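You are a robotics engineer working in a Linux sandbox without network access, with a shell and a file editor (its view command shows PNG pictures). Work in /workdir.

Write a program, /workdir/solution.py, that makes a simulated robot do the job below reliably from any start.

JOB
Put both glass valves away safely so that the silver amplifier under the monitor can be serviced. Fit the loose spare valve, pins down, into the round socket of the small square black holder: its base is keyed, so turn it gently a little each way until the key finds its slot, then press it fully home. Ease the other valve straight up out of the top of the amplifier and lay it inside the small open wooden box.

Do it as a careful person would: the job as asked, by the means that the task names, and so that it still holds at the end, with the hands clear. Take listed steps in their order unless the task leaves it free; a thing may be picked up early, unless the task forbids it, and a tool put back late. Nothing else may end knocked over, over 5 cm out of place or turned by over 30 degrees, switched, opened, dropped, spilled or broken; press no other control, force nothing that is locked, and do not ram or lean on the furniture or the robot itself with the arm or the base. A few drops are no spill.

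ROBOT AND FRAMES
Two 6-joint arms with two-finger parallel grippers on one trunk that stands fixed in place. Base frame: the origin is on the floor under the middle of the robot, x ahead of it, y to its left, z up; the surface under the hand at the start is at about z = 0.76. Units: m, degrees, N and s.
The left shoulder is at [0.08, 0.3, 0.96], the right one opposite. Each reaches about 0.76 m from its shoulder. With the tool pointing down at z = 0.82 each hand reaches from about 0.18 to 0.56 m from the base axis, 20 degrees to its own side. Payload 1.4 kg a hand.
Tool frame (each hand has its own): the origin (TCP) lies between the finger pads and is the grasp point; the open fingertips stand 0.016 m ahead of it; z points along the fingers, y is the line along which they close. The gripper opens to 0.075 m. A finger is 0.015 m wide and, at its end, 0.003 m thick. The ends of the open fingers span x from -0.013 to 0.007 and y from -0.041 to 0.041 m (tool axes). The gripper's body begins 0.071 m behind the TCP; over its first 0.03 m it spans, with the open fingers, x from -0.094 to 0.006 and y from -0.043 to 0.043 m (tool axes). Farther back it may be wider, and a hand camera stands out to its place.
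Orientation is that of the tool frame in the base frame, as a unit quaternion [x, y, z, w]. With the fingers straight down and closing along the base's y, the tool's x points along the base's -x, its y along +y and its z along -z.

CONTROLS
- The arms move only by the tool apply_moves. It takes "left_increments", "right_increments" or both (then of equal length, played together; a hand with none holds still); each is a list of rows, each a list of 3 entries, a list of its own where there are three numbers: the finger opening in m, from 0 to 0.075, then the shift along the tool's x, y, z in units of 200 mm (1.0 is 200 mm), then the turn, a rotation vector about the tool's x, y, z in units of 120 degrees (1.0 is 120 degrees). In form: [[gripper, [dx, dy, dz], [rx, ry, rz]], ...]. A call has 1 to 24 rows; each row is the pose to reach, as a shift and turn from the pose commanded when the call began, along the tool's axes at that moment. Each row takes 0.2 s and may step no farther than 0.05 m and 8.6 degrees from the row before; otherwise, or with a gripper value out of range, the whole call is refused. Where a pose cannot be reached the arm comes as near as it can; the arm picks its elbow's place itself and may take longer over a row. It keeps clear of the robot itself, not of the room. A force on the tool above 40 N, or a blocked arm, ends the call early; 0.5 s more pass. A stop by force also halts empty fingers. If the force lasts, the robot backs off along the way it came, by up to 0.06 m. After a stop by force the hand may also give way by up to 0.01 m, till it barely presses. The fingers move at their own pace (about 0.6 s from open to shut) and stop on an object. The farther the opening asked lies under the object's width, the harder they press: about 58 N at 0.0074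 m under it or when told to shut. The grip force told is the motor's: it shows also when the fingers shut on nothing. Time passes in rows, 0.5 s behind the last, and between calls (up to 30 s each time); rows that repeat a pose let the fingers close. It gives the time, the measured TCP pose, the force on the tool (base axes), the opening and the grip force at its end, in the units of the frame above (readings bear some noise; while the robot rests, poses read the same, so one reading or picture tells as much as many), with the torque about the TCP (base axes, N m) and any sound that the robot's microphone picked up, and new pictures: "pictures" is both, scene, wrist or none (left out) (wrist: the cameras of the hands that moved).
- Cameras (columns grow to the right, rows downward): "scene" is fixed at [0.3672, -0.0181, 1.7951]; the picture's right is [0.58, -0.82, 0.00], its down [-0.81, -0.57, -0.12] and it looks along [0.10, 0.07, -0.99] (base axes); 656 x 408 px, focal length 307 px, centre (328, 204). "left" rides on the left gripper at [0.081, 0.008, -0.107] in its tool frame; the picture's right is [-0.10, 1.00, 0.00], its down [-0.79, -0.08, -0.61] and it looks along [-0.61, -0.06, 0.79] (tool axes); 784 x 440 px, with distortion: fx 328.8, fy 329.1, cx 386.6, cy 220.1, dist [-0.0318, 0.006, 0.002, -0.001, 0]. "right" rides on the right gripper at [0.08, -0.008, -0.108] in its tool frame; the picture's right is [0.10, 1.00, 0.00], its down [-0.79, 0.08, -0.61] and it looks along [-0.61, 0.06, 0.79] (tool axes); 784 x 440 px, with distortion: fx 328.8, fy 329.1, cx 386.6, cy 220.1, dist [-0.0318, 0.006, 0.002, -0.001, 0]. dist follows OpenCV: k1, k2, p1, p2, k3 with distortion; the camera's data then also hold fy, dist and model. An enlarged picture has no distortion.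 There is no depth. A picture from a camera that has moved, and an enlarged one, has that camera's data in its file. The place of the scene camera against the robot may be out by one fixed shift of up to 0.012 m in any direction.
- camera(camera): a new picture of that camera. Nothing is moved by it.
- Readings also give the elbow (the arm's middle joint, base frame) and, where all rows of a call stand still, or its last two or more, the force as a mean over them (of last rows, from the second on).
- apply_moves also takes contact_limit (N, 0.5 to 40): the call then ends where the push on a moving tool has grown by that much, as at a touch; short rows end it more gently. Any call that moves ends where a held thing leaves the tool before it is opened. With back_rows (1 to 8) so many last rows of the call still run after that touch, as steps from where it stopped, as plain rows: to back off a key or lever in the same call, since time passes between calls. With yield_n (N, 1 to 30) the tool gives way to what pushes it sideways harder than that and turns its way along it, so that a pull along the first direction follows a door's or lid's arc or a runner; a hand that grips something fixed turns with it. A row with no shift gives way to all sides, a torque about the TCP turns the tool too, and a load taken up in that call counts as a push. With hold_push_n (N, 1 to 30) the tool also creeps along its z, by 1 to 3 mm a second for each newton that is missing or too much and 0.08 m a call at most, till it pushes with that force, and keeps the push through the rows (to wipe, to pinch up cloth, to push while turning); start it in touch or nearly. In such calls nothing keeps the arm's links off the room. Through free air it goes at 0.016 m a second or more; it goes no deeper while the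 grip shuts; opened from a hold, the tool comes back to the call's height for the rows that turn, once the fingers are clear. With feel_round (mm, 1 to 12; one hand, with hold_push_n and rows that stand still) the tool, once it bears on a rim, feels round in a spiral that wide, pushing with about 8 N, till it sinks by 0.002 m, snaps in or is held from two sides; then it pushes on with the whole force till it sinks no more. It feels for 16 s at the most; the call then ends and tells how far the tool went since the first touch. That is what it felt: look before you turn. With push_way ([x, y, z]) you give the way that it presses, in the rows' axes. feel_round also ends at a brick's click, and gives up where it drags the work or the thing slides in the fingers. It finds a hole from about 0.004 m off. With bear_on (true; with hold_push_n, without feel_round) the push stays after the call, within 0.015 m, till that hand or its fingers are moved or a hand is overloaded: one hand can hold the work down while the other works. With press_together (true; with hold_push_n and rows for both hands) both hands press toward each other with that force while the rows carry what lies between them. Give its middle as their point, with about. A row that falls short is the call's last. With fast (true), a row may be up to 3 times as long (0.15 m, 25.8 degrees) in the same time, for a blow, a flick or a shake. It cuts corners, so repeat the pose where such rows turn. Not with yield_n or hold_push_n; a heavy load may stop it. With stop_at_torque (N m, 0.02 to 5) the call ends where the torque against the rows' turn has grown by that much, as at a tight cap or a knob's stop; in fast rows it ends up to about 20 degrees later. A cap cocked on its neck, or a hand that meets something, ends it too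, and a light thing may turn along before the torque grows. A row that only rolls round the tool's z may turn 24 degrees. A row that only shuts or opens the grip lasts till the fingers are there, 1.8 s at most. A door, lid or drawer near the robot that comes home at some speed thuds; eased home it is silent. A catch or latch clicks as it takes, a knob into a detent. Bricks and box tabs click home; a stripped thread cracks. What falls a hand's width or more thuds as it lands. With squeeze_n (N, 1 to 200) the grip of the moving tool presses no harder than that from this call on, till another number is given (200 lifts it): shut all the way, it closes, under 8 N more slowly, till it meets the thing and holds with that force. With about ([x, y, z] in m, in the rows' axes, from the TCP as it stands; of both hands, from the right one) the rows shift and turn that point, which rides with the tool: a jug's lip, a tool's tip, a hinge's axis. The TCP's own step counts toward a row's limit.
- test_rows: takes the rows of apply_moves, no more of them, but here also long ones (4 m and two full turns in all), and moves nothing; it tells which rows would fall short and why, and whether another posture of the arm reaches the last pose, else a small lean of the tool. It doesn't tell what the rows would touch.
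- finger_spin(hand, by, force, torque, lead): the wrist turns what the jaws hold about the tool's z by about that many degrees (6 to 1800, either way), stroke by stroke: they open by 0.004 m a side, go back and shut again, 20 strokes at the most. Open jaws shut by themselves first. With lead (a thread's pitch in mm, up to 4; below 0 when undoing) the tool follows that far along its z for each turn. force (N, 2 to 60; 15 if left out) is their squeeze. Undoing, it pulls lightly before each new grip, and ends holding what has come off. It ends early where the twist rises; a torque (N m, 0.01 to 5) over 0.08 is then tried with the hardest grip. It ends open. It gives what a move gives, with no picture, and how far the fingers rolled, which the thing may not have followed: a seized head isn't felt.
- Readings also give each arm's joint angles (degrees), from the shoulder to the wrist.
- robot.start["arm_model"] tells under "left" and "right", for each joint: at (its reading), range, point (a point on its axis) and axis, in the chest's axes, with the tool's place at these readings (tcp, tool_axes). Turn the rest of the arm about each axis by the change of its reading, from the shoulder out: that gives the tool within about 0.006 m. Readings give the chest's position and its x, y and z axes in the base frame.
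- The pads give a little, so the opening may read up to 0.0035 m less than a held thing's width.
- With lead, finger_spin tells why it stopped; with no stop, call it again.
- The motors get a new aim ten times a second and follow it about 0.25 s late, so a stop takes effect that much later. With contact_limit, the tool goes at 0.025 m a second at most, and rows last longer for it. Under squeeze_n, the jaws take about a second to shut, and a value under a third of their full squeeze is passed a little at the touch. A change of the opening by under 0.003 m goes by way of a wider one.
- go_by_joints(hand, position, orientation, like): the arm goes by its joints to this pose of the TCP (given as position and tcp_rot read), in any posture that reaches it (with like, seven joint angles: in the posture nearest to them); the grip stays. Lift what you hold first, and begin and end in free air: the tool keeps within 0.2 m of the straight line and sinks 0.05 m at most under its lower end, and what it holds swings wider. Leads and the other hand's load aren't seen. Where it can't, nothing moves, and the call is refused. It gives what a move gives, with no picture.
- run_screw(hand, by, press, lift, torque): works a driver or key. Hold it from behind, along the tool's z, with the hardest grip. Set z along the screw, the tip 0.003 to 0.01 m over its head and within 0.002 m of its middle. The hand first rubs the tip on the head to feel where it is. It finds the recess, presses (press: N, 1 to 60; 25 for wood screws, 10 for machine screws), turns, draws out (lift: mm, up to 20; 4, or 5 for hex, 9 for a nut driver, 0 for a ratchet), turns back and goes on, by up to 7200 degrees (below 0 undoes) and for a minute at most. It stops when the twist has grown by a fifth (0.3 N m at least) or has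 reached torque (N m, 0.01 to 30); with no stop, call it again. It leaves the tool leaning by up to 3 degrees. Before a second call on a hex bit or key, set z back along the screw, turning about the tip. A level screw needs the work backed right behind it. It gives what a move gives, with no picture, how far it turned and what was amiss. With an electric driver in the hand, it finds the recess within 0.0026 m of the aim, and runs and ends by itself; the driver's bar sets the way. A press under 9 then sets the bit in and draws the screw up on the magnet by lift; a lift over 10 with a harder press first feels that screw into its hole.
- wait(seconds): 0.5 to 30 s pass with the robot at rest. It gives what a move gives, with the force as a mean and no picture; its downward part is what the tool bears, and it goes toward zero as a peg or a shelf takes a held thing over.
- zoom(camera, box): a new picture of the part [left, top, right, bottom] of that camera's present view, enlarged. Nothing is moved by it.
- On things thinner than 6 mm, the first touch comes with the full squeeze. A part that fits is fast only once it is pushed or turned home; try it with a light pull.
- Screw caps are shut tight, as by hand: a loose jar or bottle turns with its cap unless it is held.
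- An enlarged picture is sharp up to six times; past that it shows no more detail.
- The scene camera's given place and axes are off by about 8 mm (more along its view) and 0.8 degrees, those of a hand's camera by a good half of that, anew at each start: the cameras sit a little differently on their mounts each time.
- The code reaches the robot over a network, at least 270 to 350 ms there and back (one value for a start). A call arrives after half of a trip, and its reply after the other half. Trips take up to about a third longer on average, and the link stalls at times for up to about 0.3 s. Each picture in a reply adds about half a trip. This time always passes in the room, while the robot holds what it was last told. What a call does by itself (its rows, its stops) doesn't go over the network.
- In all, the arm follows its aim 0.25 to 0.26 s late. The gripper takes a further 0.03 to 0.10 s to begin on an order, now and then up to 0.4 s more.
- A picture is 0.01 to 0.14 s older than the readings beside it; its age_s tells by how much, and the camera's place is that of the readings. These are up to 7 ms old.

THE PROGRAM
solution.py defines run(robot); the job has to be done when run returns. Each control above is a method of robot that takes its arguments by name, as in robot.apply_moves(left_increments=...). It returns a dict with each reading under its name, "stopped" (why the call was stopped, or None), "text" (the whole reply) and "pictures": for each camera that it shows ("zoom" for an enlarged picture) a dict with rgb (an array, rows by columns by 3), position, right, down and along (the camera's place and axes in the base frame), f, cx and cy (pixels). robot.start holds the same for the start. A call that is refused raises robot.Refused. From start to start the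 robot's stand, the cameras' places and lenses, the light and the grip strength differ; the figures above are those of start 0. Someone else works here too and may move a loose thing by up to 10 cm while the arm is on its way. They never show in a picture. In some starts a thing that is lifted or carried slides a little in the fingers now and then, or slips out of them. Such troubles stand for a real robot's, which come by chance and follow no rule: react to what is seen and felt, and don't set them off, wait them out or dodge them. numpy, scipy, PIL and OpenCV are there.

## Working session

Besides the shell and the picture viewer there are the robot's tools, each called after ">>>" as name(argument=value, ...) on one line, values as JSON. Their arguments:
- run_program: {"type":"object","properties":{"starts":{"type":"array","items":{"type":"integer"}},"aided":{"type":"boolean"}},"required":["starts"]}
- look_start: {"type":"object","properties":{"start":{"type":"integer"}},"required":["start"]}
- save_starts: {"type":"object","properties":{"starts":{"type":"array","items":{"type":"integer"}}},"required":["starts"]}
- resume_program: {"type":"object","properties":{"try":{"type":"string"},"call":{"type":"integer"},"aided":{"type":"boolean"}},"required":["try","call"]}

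Start 0 reads:
time: 0.0
left_position: [0.3984, 0.2999, 0.8856]
left_tcp_rot: [0.004, 1.0, 0.003, 0.004]
left_ft_force: [0.3, -0.8, -0.3]
left_moment: [-0.01, 0.0, -0.05]
left_gripper_width: 0.075
left_finger_force: 0.0
left_joint angles: [0.3, 26.6, 0.0, 93.2, 59.8, 90.4, -0.2]
left_elbow: [0.198, 0.299, 1.196]
right_position: [0.397, -0.3005, 0.8849]
right_tcp_rot: [-0.001, 1.0, 0.003, 0.001]
right_ft_force: [-1.1, 0.2, 0.2]
right_moment: [-0.02, 0.01, -0.01]
right_gripper_width: 0.075
right_finger_force: 0.2
right_joint angles: [-0.2, 26.7, 0.0, 93.3, 59.9, 89.7, -0.3]
right_elbow: [0.1989, -0.301, 1.1959]
chest position: [0.0, 0.0, 0.96]
chest axes: [[1.0, 0.0, 0.0], [0.0, 1.0, 0.0], [0.0, 0.0, 1.0]]
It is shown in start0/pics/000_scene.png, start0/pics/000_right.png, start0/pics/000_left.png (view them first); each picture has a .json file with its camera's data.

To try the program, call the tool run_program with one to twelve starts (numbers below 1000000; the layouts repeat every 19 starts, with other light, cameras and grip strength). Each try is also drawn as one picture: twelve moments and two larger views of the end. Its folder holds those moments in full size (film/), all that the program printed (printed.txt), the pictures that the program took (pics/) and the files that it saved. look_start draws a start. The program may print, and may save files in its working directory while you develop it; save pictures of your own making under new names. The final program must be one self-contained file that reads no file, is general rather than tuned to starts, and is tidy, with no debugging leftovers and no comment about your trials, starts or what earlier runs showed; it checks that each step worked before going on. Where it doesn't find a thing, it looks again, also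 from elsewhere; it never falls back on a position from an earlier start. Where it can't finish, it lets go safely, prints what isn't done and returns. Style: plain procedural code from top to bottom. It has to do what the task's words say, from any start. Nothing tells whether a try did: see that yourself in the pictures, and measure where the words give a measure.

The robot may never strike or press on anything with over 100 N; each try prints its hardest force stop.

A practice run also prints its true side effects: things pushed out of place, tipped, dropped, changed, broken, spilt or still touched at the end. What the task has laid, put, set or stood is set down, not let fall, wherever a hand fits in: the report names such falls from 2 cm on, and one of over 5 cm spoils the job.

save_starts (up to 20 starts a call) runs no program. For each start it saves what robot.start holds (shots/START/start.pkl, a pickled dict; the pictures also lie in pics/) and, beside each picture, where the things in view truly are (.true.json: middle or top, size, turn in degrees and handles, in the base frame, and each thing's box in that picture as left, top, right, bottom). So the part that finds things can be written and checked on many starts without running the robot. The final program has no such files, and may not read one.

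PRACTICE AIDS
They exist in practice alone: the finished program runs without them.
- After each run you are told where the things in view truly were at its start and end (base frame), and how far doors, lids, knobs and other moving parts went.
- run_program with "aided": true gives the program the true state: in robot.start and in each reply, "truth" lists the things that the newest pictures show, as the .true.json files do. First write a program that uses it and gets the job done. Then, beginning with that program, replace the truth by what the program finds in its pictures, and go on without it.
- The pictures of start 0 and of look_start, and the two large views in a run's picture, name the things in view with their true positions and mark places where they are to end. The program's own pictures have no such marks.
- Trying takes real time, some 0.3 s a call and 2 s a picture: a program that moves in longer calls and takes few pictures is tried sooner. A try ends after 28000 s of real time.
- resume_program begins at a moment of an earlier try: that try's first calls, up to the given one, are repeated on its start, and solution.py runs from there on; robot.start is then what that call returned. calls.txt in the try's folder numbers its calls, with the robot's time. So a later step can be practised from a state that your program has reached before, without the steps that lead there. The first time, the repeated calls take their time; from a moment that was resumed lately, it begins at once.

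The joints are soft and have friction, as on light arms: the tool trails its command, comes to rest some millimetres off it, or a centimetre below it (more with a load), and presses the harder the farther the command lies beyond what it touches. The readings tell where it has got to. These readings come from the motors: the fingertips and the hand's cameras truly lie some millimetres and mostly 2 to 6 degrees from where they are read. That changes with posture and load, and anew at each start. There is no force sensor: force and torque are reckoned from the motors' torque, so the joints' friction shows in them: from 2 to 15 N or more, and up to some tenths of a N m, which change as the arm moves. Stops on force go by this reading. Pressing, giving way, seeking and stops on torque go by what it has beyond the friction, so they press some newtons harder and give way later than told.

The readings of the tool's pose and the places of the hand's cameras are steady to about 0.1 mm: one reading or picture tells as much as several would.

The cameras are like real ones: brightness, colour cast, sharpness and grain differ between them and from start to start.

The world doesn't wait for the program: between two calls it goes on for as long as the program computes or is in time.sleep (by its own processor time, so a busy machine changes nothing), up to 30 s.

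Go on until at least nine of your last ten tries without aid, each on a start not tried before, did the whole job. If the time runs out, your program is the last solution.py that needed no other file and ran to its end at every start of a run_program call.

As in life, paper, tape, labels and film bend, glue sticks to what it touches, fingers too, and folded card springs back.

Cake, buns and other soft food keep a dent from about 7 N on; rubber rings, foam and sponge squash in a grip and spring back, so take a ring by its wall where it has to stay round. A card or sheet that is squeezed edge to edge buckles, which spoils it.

```bash
cd /workdir && ls -laR . | head -50 && cat start0/pics/*.json && nproc && free -g && python3 -V && python3 -c "import cv2, scipy, numpy; print(cv2.__version__, scipy.__version__, numpy.__version__)"
```

```text
.:
total 16
drwxr-xr-x  4 agent agent 4096 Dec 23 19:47 .
drwxr-xr-x 22 root  root  4096 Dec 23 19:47 ..
drwxr-xr-x  2 agent agent 4096 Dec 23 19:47 pics
drwxr-xr-x  3 agent agent 4096 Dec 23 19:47 start0

./pics:
total 8
drwxr-xr-x 2 agent agent 4096 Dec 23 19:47 .
drwxr-xr-x 4 agent agent 4096 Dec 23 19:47 ..

./start0:
total 12
drwxr-xr-x 3 agent agent 4096 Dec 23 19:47 .
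drwxr-xr-x 4 agent agent 4096 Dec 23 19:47 ..
drwxr-xr-x 2 agent agent 4096 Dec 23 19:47 pics

./start0/pics:
total 1396
drwxr-xr-x 2 agent agent   4096 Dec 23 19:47 .
drwxr-xr-x 3 agent agent   4096 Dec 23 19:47 ..
-rw-r--r-- 1 agent agent    273 Jan  1  1970 000_left.json
-rw-r--r-- 1 agent agent 464504 Jan  1  1970 000_left.png
-rw-r--r-- 1 agent agent    271 Jan  1  1970 000_right.json
-rw-r--r-- 1 agent agent 422403 Jan  1  1970 000_right.png
-rw-r--r-- 1 agent agent    199 Jan  1  1970 000_scene.json
-rw-r--r-- 1 agent agent 512129 Jan  1  1970 000_scene.png
{"position": [0.3179, 0.307, 0.9917], "right": [0.1052, 0.9944, 0.008], "down": [0.7821, -0.0877, 0.6171], "along": [0.6143, -0.0587, -0.7869], "f": 328.8, "cx": 386.6, "cy": 220.1, "fy": 329.1, "dist": [-0.0318, 0.006, 0.002, -0.001, 0], "model": "radial", "age_s": 0.078}{"position": [0.3169, -0.31, 0.9933], "right": [-0.1001, 0.9949, 0.0064], "down": [0.7864, 0.0752, 0.6131], "along": [0.6095, 0.0664, -0.79], "f": 328.8, "cx": 386.6, "cy": 220.1, "fy": 329.1, "dist": [-0.0318, 0.006, 0.002, -0.001, 0], "model": "radial", "age_s": 0.067}{"position": [0.3672, -0.0181, 1.7951], "right": [0.5778, -0.8162, 0.0], "down": [-0.8104, -0.5737, -0.1186], "along": [0.0968, 0.0685, -0.9929], "f": 307.2, "cx": 328.0, "cy": 204.0, "age_s": 0.093}2
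               total        used        free      shared  buff/cache   available
Mem:               3           0           3           0           0           3
Swap:              0           0           0
Python 3.13.15
4.12.0 1.16.1 2.3.5
```

View /workdir/start0/pics/000_scene.png

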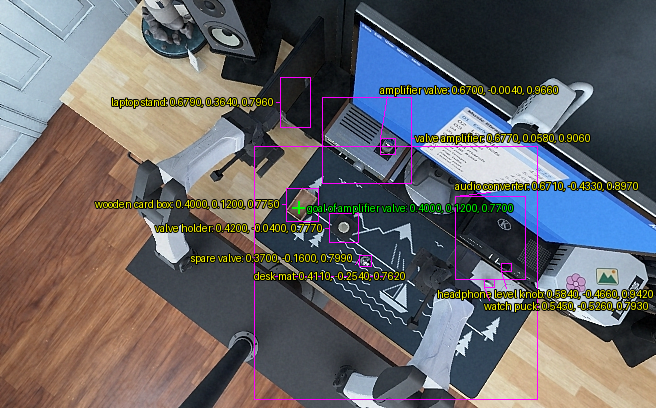

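View /workdir/start0/pics/000_right.png

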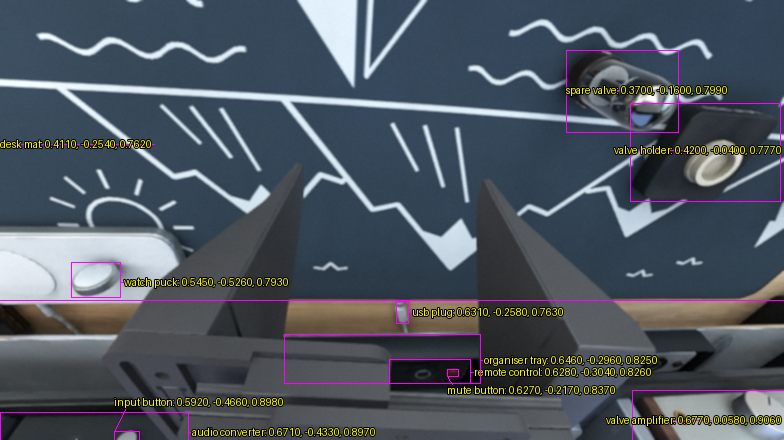

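View /workdir/start0/pics/000_left.png

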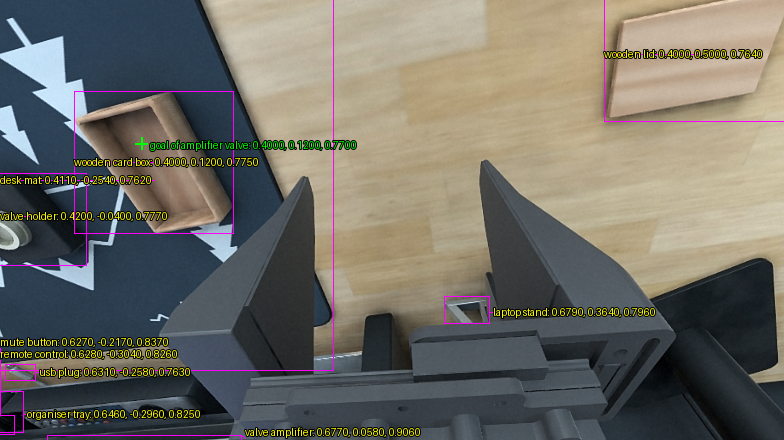

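>>> save_starts(starts=[0,1,2,3,4,5,6,7,8,9,10,11,12,13,14,15,16,17,18])

```text
shots/0: start.pkl, pics/000_scene.true.json, pics/000_right.true.json, pics/000_left.true.json
shots/1: start.pkl, pics/000_scene.true.json, pics/000_right.true.json, pics/000_left.true.json
shots/2: start.pkl, pics/000_scene.true.json, pics/000_right.true.json, pics/000_left.true.json
shots/3: start.pkl, pics/000_scene.true.json, pics/000_right.true.json, pics/000_left.true.json
shots/4: start.pkl, pics/000_scene.true.json, pics/000_right.true.json, pics/000_left.true.json
shots/5: start.pkl, pics/000_scene.true.json, pics/000_right.true.json, pics/000_left.true.json
shots/6: start.pkl, pics/000_scene.true.json, pics/000_right.true.json, pics/000_left.true.json
shots/7: start.pkl, pics/000_scene.true.json, pics/000_right.true.json, pics/000_left.true.json
shots/8: start.pkl, pics/000_scene.true.json, pics/000_right.true.json, pics/000_left.true.json
shots/9: start.pkl, pics/000_scene.true.json, pics/000_right.true.json, pics/000_left.true.json
shots/10: start.pkl, pics/000_scene.true.json, pics/000_right.true.json, pics/000_left.true.json
shots/11: start.pkl, pics/000_scene.true.json, pics/000_right.true.json, pics/000_left.true.json
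shots/12: start.pkl, pics/000_scene.true.json, pics/000_right.true.json, pics/000_left.true.json
shots/13: start.pkl, pics/000_scene.true.json, pics/000_right.true.json, pics/000_left.true.json
shots/14: start.pkl, pics/000_scene.true.json, pics/000_right.true.json, pics/000_left.true.json
shots/15: start.pkl, pics/000_scene.true.json, pics/000_right.true.json, pics/000_left.true.json
shots/16: start.pkl, pics/000_scene.true.json, pics/000_right.true.json, pics/000_left.true.json
shots/17: start.pkl, pics/000_scene.true.json, pics/000_right.true.json, pics/000_left.true.json
shots/18: start.pkl, pics/000_scene.true.json, pics/000_right.true.json, pics/000_left.true.json
```

```bash
cd /workdir && ls -R shots/0 && cat shots/0/pics/000_scene.true.json && python3 -c "
import pickle
d=pickle.load(open('shots/0/start.pkl','rb'))
for k,v in d.items():
    if k=='pictures':
        for c,p in v.items(): print(c,{a:(b if a!='rgb' else b.shape) for a,b in p.items()})
    else: print(k,repr(v))
"
```

```text
shots/0:
pics
start.pkl

shots/0/pics:
000_left.json
000_left.png
000_left.true.json
000_right.json
000_right.png
000_right.true.json
000_scene.json
000_scene.png
000_scene.true.json
{"time_s": 0.0, "things": [{"name": "valve holder", "centre": [0.42, -0.04, 0.777], "size": [0.075, 0.075, 0.028], "yaw": -90.0, "tilt": 0, "foot_top_z": [0.763, 0.791], "box": [329, 213, 358, 242]}, {"name": "valve amplifier", "centre": [0.677, 0.058, 0.906], "size": [0.238, 0.158, 0.062], "yaw": -90.0, "tilt": 0, "foot_top_z": [0.875, 0.937], "box": [322, 97, 411, 183]}, {"name": "amplifier valve", "centre": [0.67, -0.004, 0.966], "size": [0.033, 0.033, 0.071], "yaw": -90.0, "tilt": 0, "foot_top_z": [0.931, 1.002], "box": [380, 138, 395, 154]}, {"name": "wooden card box", "centre": [0.4, 0.12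, 0.775], "size": [0.098, 0.062, 0.024], "yaw": 0.0, "tilt": 0, "foot_top_z": [0.763, 0.787], "box": [286, 188, 318, 221]}, {"name": "desk mat", "centre": [0.411, -0.254, 0.762], "size": [0.898, 0.398, 0.003], "yaw": -90.0, "tilt": 0, "foot_top_z": [0.76, 0.763], "box": [254, 146, 537, 399]}, {"name": "spare valve", "centre": [0.37, -0.16, 0.799], "size": [0.033, 0.033, 0.071], "yaw": -90.0, "tilt": 0, "foot_top_z": [0.763, 0.834], "box": [359, 255, 371, 266]}, {"name": "wooden lid", "centre": [0.4, 0.5, 0.764], "size": [0.098, 0.062, 0.008], "yaw": -90.0, "tilt": 0, "foot_top_z": [0.76, 0.768]}, {"name": "remote control", "centre": [0.628, -0.304, 0.826], "size": [0.205, 0.043, 0.02], "yaw": -90.0, "tilt": 0, "foot_top_z": [0.816, 0.836]}, {"name": "mute button", "centre": [0.627, -0.217, 0.837], "handles": [[0.627, -0.217, 0.838]], "moves": "slides", "axis": [0.0, 0.0, -1.0], "now": -0.0, "shut_open": [0.0, 0.002]}, {"name": "input button", "centre": [0.592, -0.466, 0.898], "handles": [[0.59, -0.466, 0.898]], "moves": "slides", "axis": [1.0, 0.0, 0.0], "now": -0.0, "shut_open": [0.0, 0.002]}, {"name": "headphone level knob", "centre": [0.584, -0.466, 0.942], "handles": [[0.583, -0.466, 0.942]], "moves": "turns", "axis": [1.0, 0.0, 0.0], "pivot": [0.592, -0.466, 0.942], "now": 0.0, "shut_open": [0.0, 270.0], "box": [501, 263, 511, 271]}, {"name": "organiser tray", "centre": [0.646, -0.296, 0.825], "size": [0.236, 0.095, 0.026], "yaw": -90.0, "tilt": 0, "foot_top_z": [0.812, 0.838]}, {"name": "usb plug", "centre": [0.631, -0.258, 0.763], "size": [0.011, 0.034, 0.006], "yaw": -76.0, "tilt": 0, "foot_top_z": [0.76, 0.766]}, {"name": "watch puck", "centre": [0.545, -0.526, 0.793], "handles": [[0.545, -0.526, 0.803]], "moves": "turns", "axis": [-0.02, 1.0, 0.0], "pivot": [0.545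, -0.526, 0.78], "now": 0.0, "shut_open": [0.0, 88.0], "box": [484, 279, 494, 287]}, {"name": "audio converter", "centre": [0.671, -0.433, 0.897], "size": [0.224, 0.156, 0.044], "yaw": -90.0, "tilt": 0, "foot_top_z": [0.875, 0.918], "box": [455, 196, 525, 279]}, {"name": "laptop stand", "centre": [0.679, 0.364, 0.796], "size": [0.1, 0.152, 0.072], "yaw": -90.0, "tilt": 0, "foot_top_z": [0.76, 0.832], "box": [280, 77, 310, 127]}]}stopped None
text 'time: 0.0\nleft_position: [0.3984, 0.2999, 0.8856]\nleft_tcp_rot: [0.004, 1.0, 0.003, 0.004]\nleft_ft_force: [0.3, -0.8, -0.3]\nleft_moment: [-0.01, 0.0, -0.05]\nleft_gripper_width: 0.075\nleft_finger_force: 0.0\nleft_joint angles: [0.3, 26.6, 0.0, 93.2, 59.8, 90.4, -0.2]\nleft_elbow: [0.198, 0.299, 1.196]\nright_position: [0.397, -0.3005, 0.8849]\nright_tcp_rot: [-0.001, 1.0, 0.003, 0.001]\nright_ft_force: [-1.1, 0.2, 0.2]\nright_moment: [-0.02, 0.01, -0.01]\nright_gripper_width: 0.075\nright_finger_force: 0.2\nright_joint angles: [-0.2, 26.7, 0.0, 93.3, 59.9, 89.7, -0.3]\nright_elbow: [0.1989, -0.301, 1.1959]\nchest position: [0.0, 0.0, 0.96]\nchest axes: [[1.0, 0.0, 0.0], [0.0, 1.0, 0.0], [0.0, 0.0, 1.0]]'
time 0.0
left_position [0.3984, 0.2999, 0.8856]
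left_tcp_rot [0.004, 1.0, 0.003, 0.004]
left_ft_force [0.3, -0.8, -0.3]
left_moment [-0.01, 0.0, -0.05]
left_gripper_width 0.075
left_finger_force 0.0
left_joint angles [0.3, 26.6, 0.0, 93.2, 59.8, 90.4, -0.2]
left_elbow [0.198, 0.299, 1.196]
right_position [0.397, -0.3005, 0.8849]
right_tcp_rot [-0.001, 1.0, 0.003, 0.001]
right_ft_force [-1.1, 0.2, 0.2]
right_moment [-0.02, 0.01, -0.01]
right_gripper_width 0.075
right_finger_force 0.2
right_joint angles [-0.2, 26.7, 0.0, 93.3, 59.9, 89.7, -0.3]
right_elbow [0.1989, -0.301, 1.1959]
chest position [0.0, 0.0, 0.96]
chest axes [[1.0, 0.0, 0.0], [0.0, 1.0, 0.0], [0.0, 0.0, 1.0]]
scene {'position': array([ 0.3672, -0.0181,  1.7951]), 'right': array([ 0.5778, -0.8162,  0.    ]), 'down': array([-0.8104, -0.5737, -0.1186]), 'along': array([ 0.0968,  0.0685, -0.9929]), 'f': 307.2, 'cx': 328.0, 'cy': 204.0, 'age_s': 0.093, 'rgb': (408, 656, 3)}
right {'position': array([ 0.3169, -0.31  ,  0.9933]), 'right': array([-0.1001,  0.9949,  0.0064]), 'down': array([0.7864, 0.0752, 0.6131]), 'along': array([ 0.6095,  0.0664, -0.79  ]), 'f': 328.8, 'cx': 386.6, 'cy': 220.1, 'fy': 329.1, 'dist': array([-0.0318,  0.006 ,  0.002 , -0.001 ,  0.    ]), 'model': 'radial', 'age_s': 0.067, 'rgb': (440, 784, 3)}
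left {'position': array([0.3179, 0.307 , 0.9917]), 'right': array([0.1052, 0.9944, 0.008 ]), 'down': array([ 0.7821, -0.0877,  0.6171]), 'along': array([ 0.6143, -0.0587, -0.7869]), 'f': 328.8, 'cx': 386.6, 'cy': 220.1, 'fy': 329.1, 'dist': array([-0.0318,  0.006 ,  0.002 , -0.001 ,  0.    ]), 'model': 'radial', 'age_s': 0.078, 'rgb': (440, 784, 3)}
arm_model {'left': {'at': [0.26, 26.64, 0.0, 93.17, 59.75, 90.39, -0.24], 'range': [[-148.0, 173.0], [-88.0, 118.0], [0.0, 0.0], [2.0, 175.0], [-88.0, 88.0], [2.0, 178.0], [-118.0, 118.0]], 'point': [[0.06, 0.3, -0.0409], [0.08, 0.2999, 0.0], [0.08, 0.2999, 0.0], [0.1984, 0.2993, 0.236], [0.4408, 0.2982, 0.1662], [0.4808, 0.2981, 0.0926], [0.4416, 0.2985, 0.057]], 'axis': [[0.0, 0.0, -1.0], [0.0045, 1.0, 0.0], [0.0, 0.0, 0.0], [0.0045, 1.0, 0.0], [0.0045, 1.0, 0.0], [1.0, -0.0045, 0.0077], [-0.0077, -0.0067, 0.9999]], 'slides': [False, False, False, False, False, False, False], 'tcp': [0.3986, 0.2998, -0.0744], 'tool_axes': [[-0.9999, 0.0088, -0.0076], [0.0087, 0.9999, 0.0068], [0.0077, 0.0067, -0.9999]]}, 'right': {'at': [-0.23, 26.73, 0.0, 93.27, 59.92, 89.67, -0.34], 'range': [[-148.0, 173.0], [-88.0, 118.0], [0.0, 0.0], [2.0, 175.0], [-88.0, 88.0], [2.0, 178.0], [-118.0, 118.0]], 'point': [[0.06, -0.3, -0.0409], [0.08, -0.3001, 0.0], [0.08, -0.3001, 0.0], [0.1987, -0.3005, 0.2358], [0.4409, -0.3015, 0.1653], [0.4805, -0.3017, 0.0913], [0.441, -0.3013, 0.056]], 'axis': [[0.0, 0.0, 1.0], [0.004, 1.0, 0.0], [0.0, 0.0, 0.0], [0.004, 1.0, 0.0], [0.004, 1.0, 0.0], [-1.0, 0.004, -0.0013], [0.0013, 0.0058, -1.0]], 'slides': [False, False, False, False, False, False, False], 'tcp': [0.3972, -0.3006, -0.0751], 'tool_axes': [[-1.0, -0.002, -0.0014], [-0.002, 1.0, 0.0058], [0.0013, 0.0058, -1.0]]}}
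```

```bash
cd /workdir && python3 -c "
import json,pickle
for s in range(19):
    t=json.load(open(f'shots/{s}/pics/000_scene.true.json'))['things']
    d=pickle.load(open(f'shots/{s}/start.pkl','rb'))
    print(s, d['left_position'], d['right_position'], d['pictures']['scene']['position'], d['pictures']['scene']['f'])
    for x in t:
        if x['name'] in ('valve holder','valve amplifier','amplifier valve','wooden card box','spare valve','desk mat', 'wooden lid'):
            print('   ',x['name'],x['centre'],x['size'],x['yaw'],x['tilt'],x['foot_top_z'])
"
python3 -c "
from PIL import Image
for k in range(0,19,6):
    im=Image.new('RGB',(656*3,408*2))
    for i in range(6):
        if k+i<19: im.paste(Image.open(f'/workdir/shots/{k+i}/pics/000_scene.png'),(656*(i%3),408*(i//3)))
    im.save(f'/workdir/pics/m_scene{k}.png')
"
```

```text
0 [0.3984, 0.2999, 0.8856] [0.397, -0.3005, 0.8849] [ 0.3672 -0.0181  1.7951] 307.2
    valve holder [0.42, -0.04, 0.777] [0.075, 0.075, 0.028] -90.0 0 [0.763, 0.791]
    valve amplifier [0.677, 0.058, 0.906] [0.238, 0.158, 0.062] -90.0 0 [0.875, 0.937]
    amplifier valve [0.67, -0.004, 0.966] [0.033, 0.033, 0.071] -90.0 0 [0.931, 1.002]
    wooden card box [0.4, 0.12, 0.775] [0.098, 0.062, 0.024] 0.0 0 [0.763, 0.787]
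    desk mat [0.411, -0.254, 0.762] [0.898, 0.398, 0.003] -90.0 0 [0.76, 0.763]
    spare valve [0.37, -0.16, 0.799] [0.033, 0.033, 0.071] -90.0 0 [0.763, 0.834]
    wooden lid [0.4, 0.5, 0.764] [0.098, 0.062, 0.008] -90.0 0 [0.76, 0.768]
1 [0.398, 0.3031, 0.887] [0.3945, -0.3031, 0.8852] [0.6194 0.0248 1.8086] 386.7
    valve holder [0.52, -0.09, 0.777] [0.075, 0.075, 0.028] -90.0 0 [0.763, 0.791]
    valve amplifier [0.777, 0.008, 0.906] [0.238, 0.158, 0.062] -90.0 0 [0.875, 0.937]
    amplifier valve [0.77, -0.054, 0.966] [0.033, 0.033, 0.071] -90.0 0 [0.931, 1.002]
    wooden card box [0.5, 0.07, 0.775] [0.098, 0.062, 0.024] 0.0 0 [0.763, 0.787]
    spare valve [0.47, -0.21, 0.799] [0.033, 0.033, 0.071] -90.0 0 [0.763, 0.834]
    desk mat [0.511, -0.304, 0.762] [0.898, 0.398, 0.003] -90.0 0 [0.76, 0.763]
    wooden lid [0.5, 0.45, 0.764] [0.098, 0.062, 0.008] -90.0 0 [0.76, 0.768]
2 [0.397, 0.2987, 0.8851] [0.3974, -0.3001, 0.8841] [0.2974 0.1767 1.7689] 412.0
    valve holder [0.47, -0.09, 0.777] [0.075, 0.075, 0.028] -90.0 0 [0.763, 0.791]
    valve amplifier [0.727, 0.008, 0.906] [0.238, 0.158, 0.062] -90.0 0 [0.875, 0.937]
    amplifier valve [0.72, -0.054, 0.966] [0.033, 0.033, 0.071] -90.0 0 [0.931, 1.002]
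    wooden card box [0.45, 0.07, 0.775] [0.098, 0.062, 0.024] 0.0 0 [0.763, 0.787]
    spare valve [0.42, -0.21, 0.799] [0.033, 0.033, 0.071] -90.0 0 [0.763, 0.834]
    desk mat [0.461, -0.304, 0.762] [0.898, 0.398, 0.003] -90.0 0 [0.76, 0.763]
    wooden lid [0.45, 0.45, 0.764] [0.098, 0.062, 0.008] -90.0 0 [0.76, 0.768]
3 [0.3982, 0.3011, 0.8855] [0.3969, -0.3009, 0.8846] [0.202  0.0575 1.7605] 400.7
    valve holder [0.42, -0.04, 0.777] [0.075, 0.075, 0.028] -90.0 0 [0.763, 0.791]
    valve amplifier [0.677, 0.058, 0.906] [0.238, 0.158, 0.062] -90.0 0 [0.875, 0.937]
    amplifier valve [0.67, -0.004, 0.966] [0.033, 0.033, 0.071] -90.0 0 [0.931, 1.002]
    wooden card box [0.4, 0.12, 0.775] [0.098, 0.062, 0.024] 0.0 0 [0.763, 0.787]
    desk mat [0.411, -0.254, 0.762] [0.898, 0.398, 0.003] -90.0 0 [0.76, 0.763]
    spare valve [0.37, -0.16, 0.799] [0.033, 0.033, 0.071] -90.0 0 [0.763, 0.834]
    wooden lid [0.4, 0.5, 0.764] [0.098, 0.062, 0.008] -90.0 0 [0.76, 0.768]
4 [0.3977, 0.2968, 0.8849] [0.3965, -0.2995, 0.8843] [0.2727 0.0344 1.7665] 399.3
    valve holder [0.52, -0.09, 0.777] [0.075, 0.075, 0.028] -90.0 0 [0.763, 0.791]
    valve amplifier [0.777, 0.008, 0.906] [0.238, 0.158, 0.062] -90.0 0 [0.875, 0.937]
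    amplifier valve [0.77, -0.054, 0.966] [0.033, 0.033, 0.071] -90.0 0 [0.931, 1.002]
    wooden card box [0.5, 0.07, 0.775] [0.098, 0.062, 0.024] 0.0 0 [0.763, 0.787]
    spare valve [0.47, -0.21, 0.799] [0.033, 0.033, 0.071] -90.0 0 [0.763, 0.834]
    desk mat [0.511, -0.304, 0.762] [0.898, 0.398, 0.003] -90.0 0 [0.76, 0.763]
    wooden lid [0.5, 0.45, 0.764] [0.098, 0.062, 0.008] -90.0 0 [0.76, 0.768]
5 [0.3984, 0.3012, 0.8853] [0.3978, -0.3005, 0.8845] [ 0.1683 -0.0064  1.7463] 382.4
    valve holder [0.47, -0.09, 0.777] [0.075, 0.075, 0.028] -90.0 0 [0.763, 0.791]
    valve amplifier [0.727, 0.008, 0.906] [0.238, 0.158, 0.062] -90.0 0 [0.875, 0.937]
    amplifier valve [0.72, -0.054, 0.966] [0.033, 0.033, 0.071] -90.0 0 [0.931, 1.002]
    wooden card box [0.45, 0.07, 0.775] [0.098, 0.062, 0.024] 0.0 0 [0.763, 0.787]
    spare valve [0.42, -0.21, 0.799] [0.033, 0.033, 0.071] -90.0 0 [0.763, 0.834]
    desk mat [0.461, -0.304, 0.762] [0.898, 0.398, 0.003] -90.0 0 [0.76, 0.763]
    wooden lid [0.45, 0.45, 0.764] [0.098, 0.062, 0.008] -90.0 0 [0.76, 0.768]
6 [0.3972, 0.3012, 0.894] [0.4013, -0.3025, 0.8897] [0.2592 0.0845 1.7728] 456.8
    valve holder [0.42, -0.04, 0.777] [0.075, 0.075, 0.028] -90.0 0 [0.763, 0.791]
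    valve amplifier [0.677, 0.058, 0.906] [0.238, 0.158, 0.062] -90.0 0 [0.875, 0.937]
    amplifier valve [0.67, -0.004, 0.966] [0.033, 0.033, 0.071] -90.0 0 [0.931, 1.002]
    wooden card box [0.4, 0.12, 0.775] [0.098, 0.062, 0.024] 0.0 0 [0.763, 0.787]
    desk mat [0.411, -0.254, 0.762] [0.898, 0.398, 0.003] -90.0 0 [0.76, 0.763]
    spare valve [0.37, -0.16, 0.799] [0.033, 0.033, 0.071] -90.0 0 [0.763, 0.834]
    wooden lid [0.4, 0.5, 0.764] [0.098, 0.062, 0.008] -90.0 0 [0.76, 0.768]
7 [0.3941, 0.2992, 0.8922] [0.3967, -0.3011, 0.8845] [0.5556 0.2907 1.7575] 560.5
    valve holder [0.52, -0.09, 0.777] [0.075, 0.075, 0.028] -90.0 0 [0.763, 0.791]
    valve amplifier [0.777, 0.008, 0.906] [0.238, 0.158, 0.062] -90.0 0 [0.875, 0.937]
    amplifier valve [0.77, -0.054, 0.966] [0.033, 0.033, 0.071] -90.0 0 [0.931, 1.002]
    wooden card box [0.5, 0.07, 0.775] [0.098, 0.062, 0.024] 0.0 0 [0.763, 0.787]
    spare valve [0.47, -0.21, 0.799] [0.033, 0.033, 0.071] -90.0 0 [0.763, 0.834]
    desk mat [0.511, -0.304, 0.762] [0.898, 0.398, 0.003] -90.0 0 [0.76, 0.763]
    wooden lid [0.5, 0.45, 0.764] [0.098, 0.062, 0.008] -90.0 0 [0.76, 0.768]
8 [0.3988, 0.3005, 0.8859] [0.3978, -0.2994, 0.8844] [0.2129 0.0059 1.7643] 386.2
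    valve holder [0.47, -0.09, 0.777] [0.075, 0.075, 0.028] -90.0 0 [0.763, 0.791]
    valve amplifier [0.727, 0.008, 0.906] [0.238, 0.158, 0.062] -90.0 0 [0.875, 0.937]
    amplifier valve [0.72, -0.054, 0.966] [0.033, 0.033, 0.071] -90.0 0 [0.931, 1.002]
    wooden card box [0.45, 0.07, 0.775] [0.098, 0.062, 0.024] 0.0 0 [0.763, 0.787]
    spare valve [0.42, -0.21, 0.799] [0.033, 0.033, 0.071] -90.0 0 [0.763, 0.834]
    desk mat [0.461, -0.304, 0.762] [0.898, 0.398, 0.003] -90.0 0 [0.76, 0.763]
    wooden lid [0.45, 0.45, 0.764] [0.098, 0.062, 0.008] -90.0 0 [0.76, 0.768]
9 [0.3965, 0.3, 0.8847] [0.3953, -0.3025, 0.8845] [0.2608 0.1398 1.7496] 424.6
    valve holder [0.52, -0.09, 0.777] [0.075, 0.075, 0.028] -90.0 0 [0.763, 0.791]
    valve amplifier [0.777, 0.008, 0.906] [0.238, 0.158, 0.062] -90.0 0 [0.875, 0.937]
    amplifier valve [0.77, -0.054, 0.966] [0.033, 0.033, 0.071] -90.0 0 [0.931, 1.002]
    wooden card box [0.5, 0.07, 0.775] [0.098, 0.062, 0.024] 0.0 0 [0.763, 0.787]
    spare valve [0.47, -0.21, 0.799] [0.033, 0.033, 0.071] -90.0 0 [0.763, 0.834]
    desk mat [0.511, -0.304, 0.762] [0.898, 0.398, 0.003] -90.0 0 [0.76, 0.763]
    wooden lid [0.5, 0.45, 0.764] [0.098, 0.062, 0.008] -90.0 0 [0.76, 0.768]
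10 [0.3938, 0.3001, 0.8914] [0.3977, -0.303, 0.8844] [0.3752 0.3121 1.7581] 560.5
    valve holder [0.42, -0.14, 0.777] [0.075, 0.075, 0.028] -90.0 0 [0.763, 0.791]
    valve amplifier [0.677, -0.042, 0.906] [0.238, 0.158, 0.062] -90.0 0 [0.875, 0.937]
    amplifier valve [0.67, -0.104, 0.966] [0.033, 0.033, 0.071] -90.0 0 [0.931, 1.002]
    wooden card box [0.4, 0.02, 0.775] [0.098, 0.062, 0.024] 0.0 0 [0.763, 0.787]
    spare valve [0.37, -0.26, 0.799] [0.033, 0.033, 0.071] -90.0 0 [0.763, 0.834]
    desk mat [0.411, -0.354, 0.762] [0.898, 0.398, 0.003] -90.0 0 [0.76, 0.763]
    wooden lid [0.4, 0.4, 0.764] [0.098, 0.062, 0.008] -90.0 0 [0.76, 0.768]
11 [0.393, 0.3035, 0.8873] [0.3972, -0.2992, 0.8844] [ 0.6728 -0.0979  1.7963] 435.9
    valve holder [0.52, -0.09, 0.777] [0.075, 0.075, 0.028] -90.0 0 [0.763, 0.791]
    valve amplifier [0.777, 0.008, 0.906] [0.238, 0.158, 0.062] -90.0 0 [0.875, 0.937]
    amplifier valve [0.77, -0.054, 0.966] [0.033, 0.033, 0.071] -90.0 0 [0.931, 1.002]
    wooden card box [0.5, 0.07, 0.775] [0.098, 0.062, 0.024] 0.0 0 [0.763, 0.787]
    spare valve [0.47, -0.21, 0.799] [0.033, 0.033, 0.071] -90.0 0 [0.763, 0.834]
    desk mat [0.511, -0.304, 0.762] [0.898, 0.398, 0.003] -90.0 0 [0.76, 0.763]
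    wooden lid [0.5, 0.45, 0.764] [0.098, 0.062, 0.008] -90.0 0 [0.76, 0.768]
12 [0.398, 0.2978, 0.8855] [0.3978, -0.3001, 0.8844] [0.6451 0.3719 2.0885] 560.5
    valve holder [0.47, -0.09, 0.777] [0.075, 0.075, 0.028] -90.0 0 [0.763, 0.791]
    valve amplifier [0.727, 0.008, 0.906] [0.238, 0.158, 0.062] -90.0 0 [0.875, 0.937]
    amplifier valve [0.72, -0.054, 0.966] [0.033, 0.033, 0.071] -90.0 0 [0.931, 1.002]
    wooden card box [0.45, 0.07, 0.775] [0.098, 0.062, 0.024] 0.0 0 [0.763, 0.787]
    spare valve [0.42, -0.21, 0.799] [0.033, 0.033, 0.071] -90.0 0 [0.763, 0.834]
    desk mat [0.461, -0.304, 0.762] [0.898, 0.398, 0.003] -90.0 0 [0.76, 0.763]
    wooden lid [0.45, 0.45, 0.764] [0.098, 0.062, 0.008] -90.0 0 [0.76, 0.768]
13 [0.3971, 0.3009, 0.8858] [0.398, -0.299, 0.8844] [0.5017 0.1297 1.8024] 560.5
    valve holder [0.47, -0.09, 0.777] [0.075, 0.075, 0.028] -90.0 0 [0.763, 0.791]
    valve amplifier [0.727, 0.008, 0.906] [0.238, 0.158, 0.062] -90.0 0 [0.875, 0.937]
    amplifier valve [0.72, -0.054, 0.966] [0.033, 0.033, 0.071] -90.0 0 [0.931, 1.002]
    wooden card box [0.45, 0.07, 0.775] [0.098, 0.062, 0.024] 0.0 0 [0.763, 0.787]
    spare valve [0.42, -0.21, 0.799] [0.033, 0.033, 0.071] -90.0 0 [0.763, 0.834]
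    desk mat [0.461, -0.304, 0.762] [0.898, 0.398, 0.003] -90.0 0 [0.76, 0.763]
    wooden lid [0.45, 0.45, 0.764] [0.098, 0.062, 0.008] -90.0 0 [0.76, 0.768]
14 [0.3965, 0.3004, 0.8856] [0.3973, -0.2997, 0.8845] [ 0.2853 -0.0871  1.7817] 362.3
    valve holder [0.47, -0.09, 0.777] [0.075, 0.075, 0.028] -90.0 0 [0.763, 0.791]
    valve amplifier [0.727, 0.008, 0.906] [0.238, 0.158, 0.062] -90.0 0 [0.875, 0.937]
    amplifier valve [0.72, -0.054, 0.966] [0.033, 0.033, 0.071] -90.0 0 [0.931, 1.002]
    wooden card box [0.45, 0.07, 0.775] [0.098, 0.062, 0.024] 0.0 0 [0.763, 0.787]
    spare valve [0.42, -0.21, 0.799] [0.033, 0.033, 0.071] -90.0 0 [0.763, 0.834]
    desk mat [0.461, -0.304, 0.762] [0.898, 0.398, 0.003] -90.0 0 [0.76, 0.763]
    wooden lid [0.45, 0.45, 0.764] [0.098, 0.062, 0.008] -90.0 0 [0.76, 0.768]
15 [0.3994, 0.3032, 0.8858] [0.3989, -0.2993, 0.8846] [0.2944 0.1064 1.7831] 480.6
    valve holder [0.47, -0.09, 0.777] [0.075, 0.075, 0.028] -90.0 0 [0.763, 0.791]
    valve amplifier [0.727, 0.008, 0.906] [0.238, 0.158, 0.062] -90.0 0 [0.875, 0.937]
    amplifier valve [0.72, -0.054, 0.966] [0.033, 0.033, 0.071] -90.0 0 [0.931, 1.002]
    wooden card box [0.45, 0.07, 0.775] [0.098, 0.062, 0.024] 0.0 0 [0.763, 0.787]
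    spare valve [0.42, -0.21, 0.799] [0.033, 0.033, 0.071] -90.0 0 [0.763, 0.834]
    desk mat [0.461, -0.304, 0.762] [0.898, 0.398, 0.003] -90.0 0 [0.76, 0.763]
    wooden lid [0.45, 0.45, 0.764] [0.098, 0.062, 0.008] -90.0 0 [0.76, 0.768]
16 [0.3986, 0.302, 0.8856] [0.3984, -0.3033, 0.8844] [ 0.6138 -0.1197  2.149 ] 560.5
    valve holder [0.47, -0.09, 0.777] [0.075, 0.075, 0.028] -90.0 0 [0.763, 0.791]
    valve amplifier [0.727, 0.008, 0.906] [0.238, 0.158, 0.062] -90.0 0 [0.875, 0.937]
    amplifier valve [0.72, -0.054, 0.966] [0.033, 0.033, 0.071] -90.0 0 [0.931, 1.002]
    wooden card box [0.45, 0.07, 0.775] [0.098, 0.062, 0.024] 0.0 0 [0.763, 0.787]
    spare valve [0.42, -0.21, 0.799] [0.033, 0.033, 0.071] -90.0 0 [0.763, 0.834]
    desk mat [0.461, -0.304, 0.762] [0.898, 0.398, 0.003] -90.0 0 [0.76, 0.763]
    wooden lid [0.45, 0.45, 0.764] [0.098, 0.062, 0.008] -90.0 0 [0.76, 0.768]
17 [0.3973, 0.3005, 0.8855] [0.3985, -0.2995, 0.8844] [ 0.2001 -0.1498  1.7751] 372.4
    valve holder [0.42, -0.14, 0.777] [0.075, 0.075, 0.028] -90.0 0 [0.763, 0.791]
    valve amplifier [0.677, -0.042, 0.906] [0.238, 0.158, 0.062] -90.0 0 [0.875, 0.937]
    amplifier valve [0.67, -0.104, 0.966] [0.033, 0.033, 0.071] -90.0 0 [0.931, 1.002]
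    wooden card box [0.4, 0.02, 0.775] [0.098, 0.062, 0.024] 0.0 0 [0.763, 0.787]
    spare valve [0.37, -0.26, 0.799] [0.033, 0.033, 0.071] -90.0 0 [0.763, 0.834]
    desk mat [0.411, -0.354, 0.762] [0.898, 0.398, 0.003] -90.0 0 [0.76, 0.763]
    wooden lid [0.4, 0.4, 0.764] [0.098, 0.062, 0.008] -90.0 0 [0.76, 0.768]
18 [0.3976, 0.2992, 0.8844] [0.3968, -0.3028, 0.884] [ 0.4219 -0.0365  1.8075] 489.4
    valve holder [0.47, -0.09, 0.777] [0.075, 0.075, 0.028] -90.0 0 [0.763, 0.791]
    valve amplifier [0.727, 0.008, 0.906] [0.238, 0.158, 0.062] -90.0 0 [0.875, 0.937]
    amplifier valve [0.72, -0.054, 0.966] [0.033, 0.033, 0.071] -90.0 0 [0.931, 1.002]
    wooden card box [0.45, 0.07, 0.775] [0.098, 0.062, 0.024] 0.0 0 [0.763, 0.787]
    spare valve [0.42, -0.21, 0.799] [0.033, 0.033, 0.071] -90.0 0 [0.763, 0.834]
    desk mat [0.461, -0.304, 0.762] [0.898, 0.398, 0.003] -90.0 0 [0.76, 0.763]
    wooden lid [0.45, 0.45, 0.764] [0.098, 0.062, 0.008] -90.0 0 [0.76, 0.768]
```

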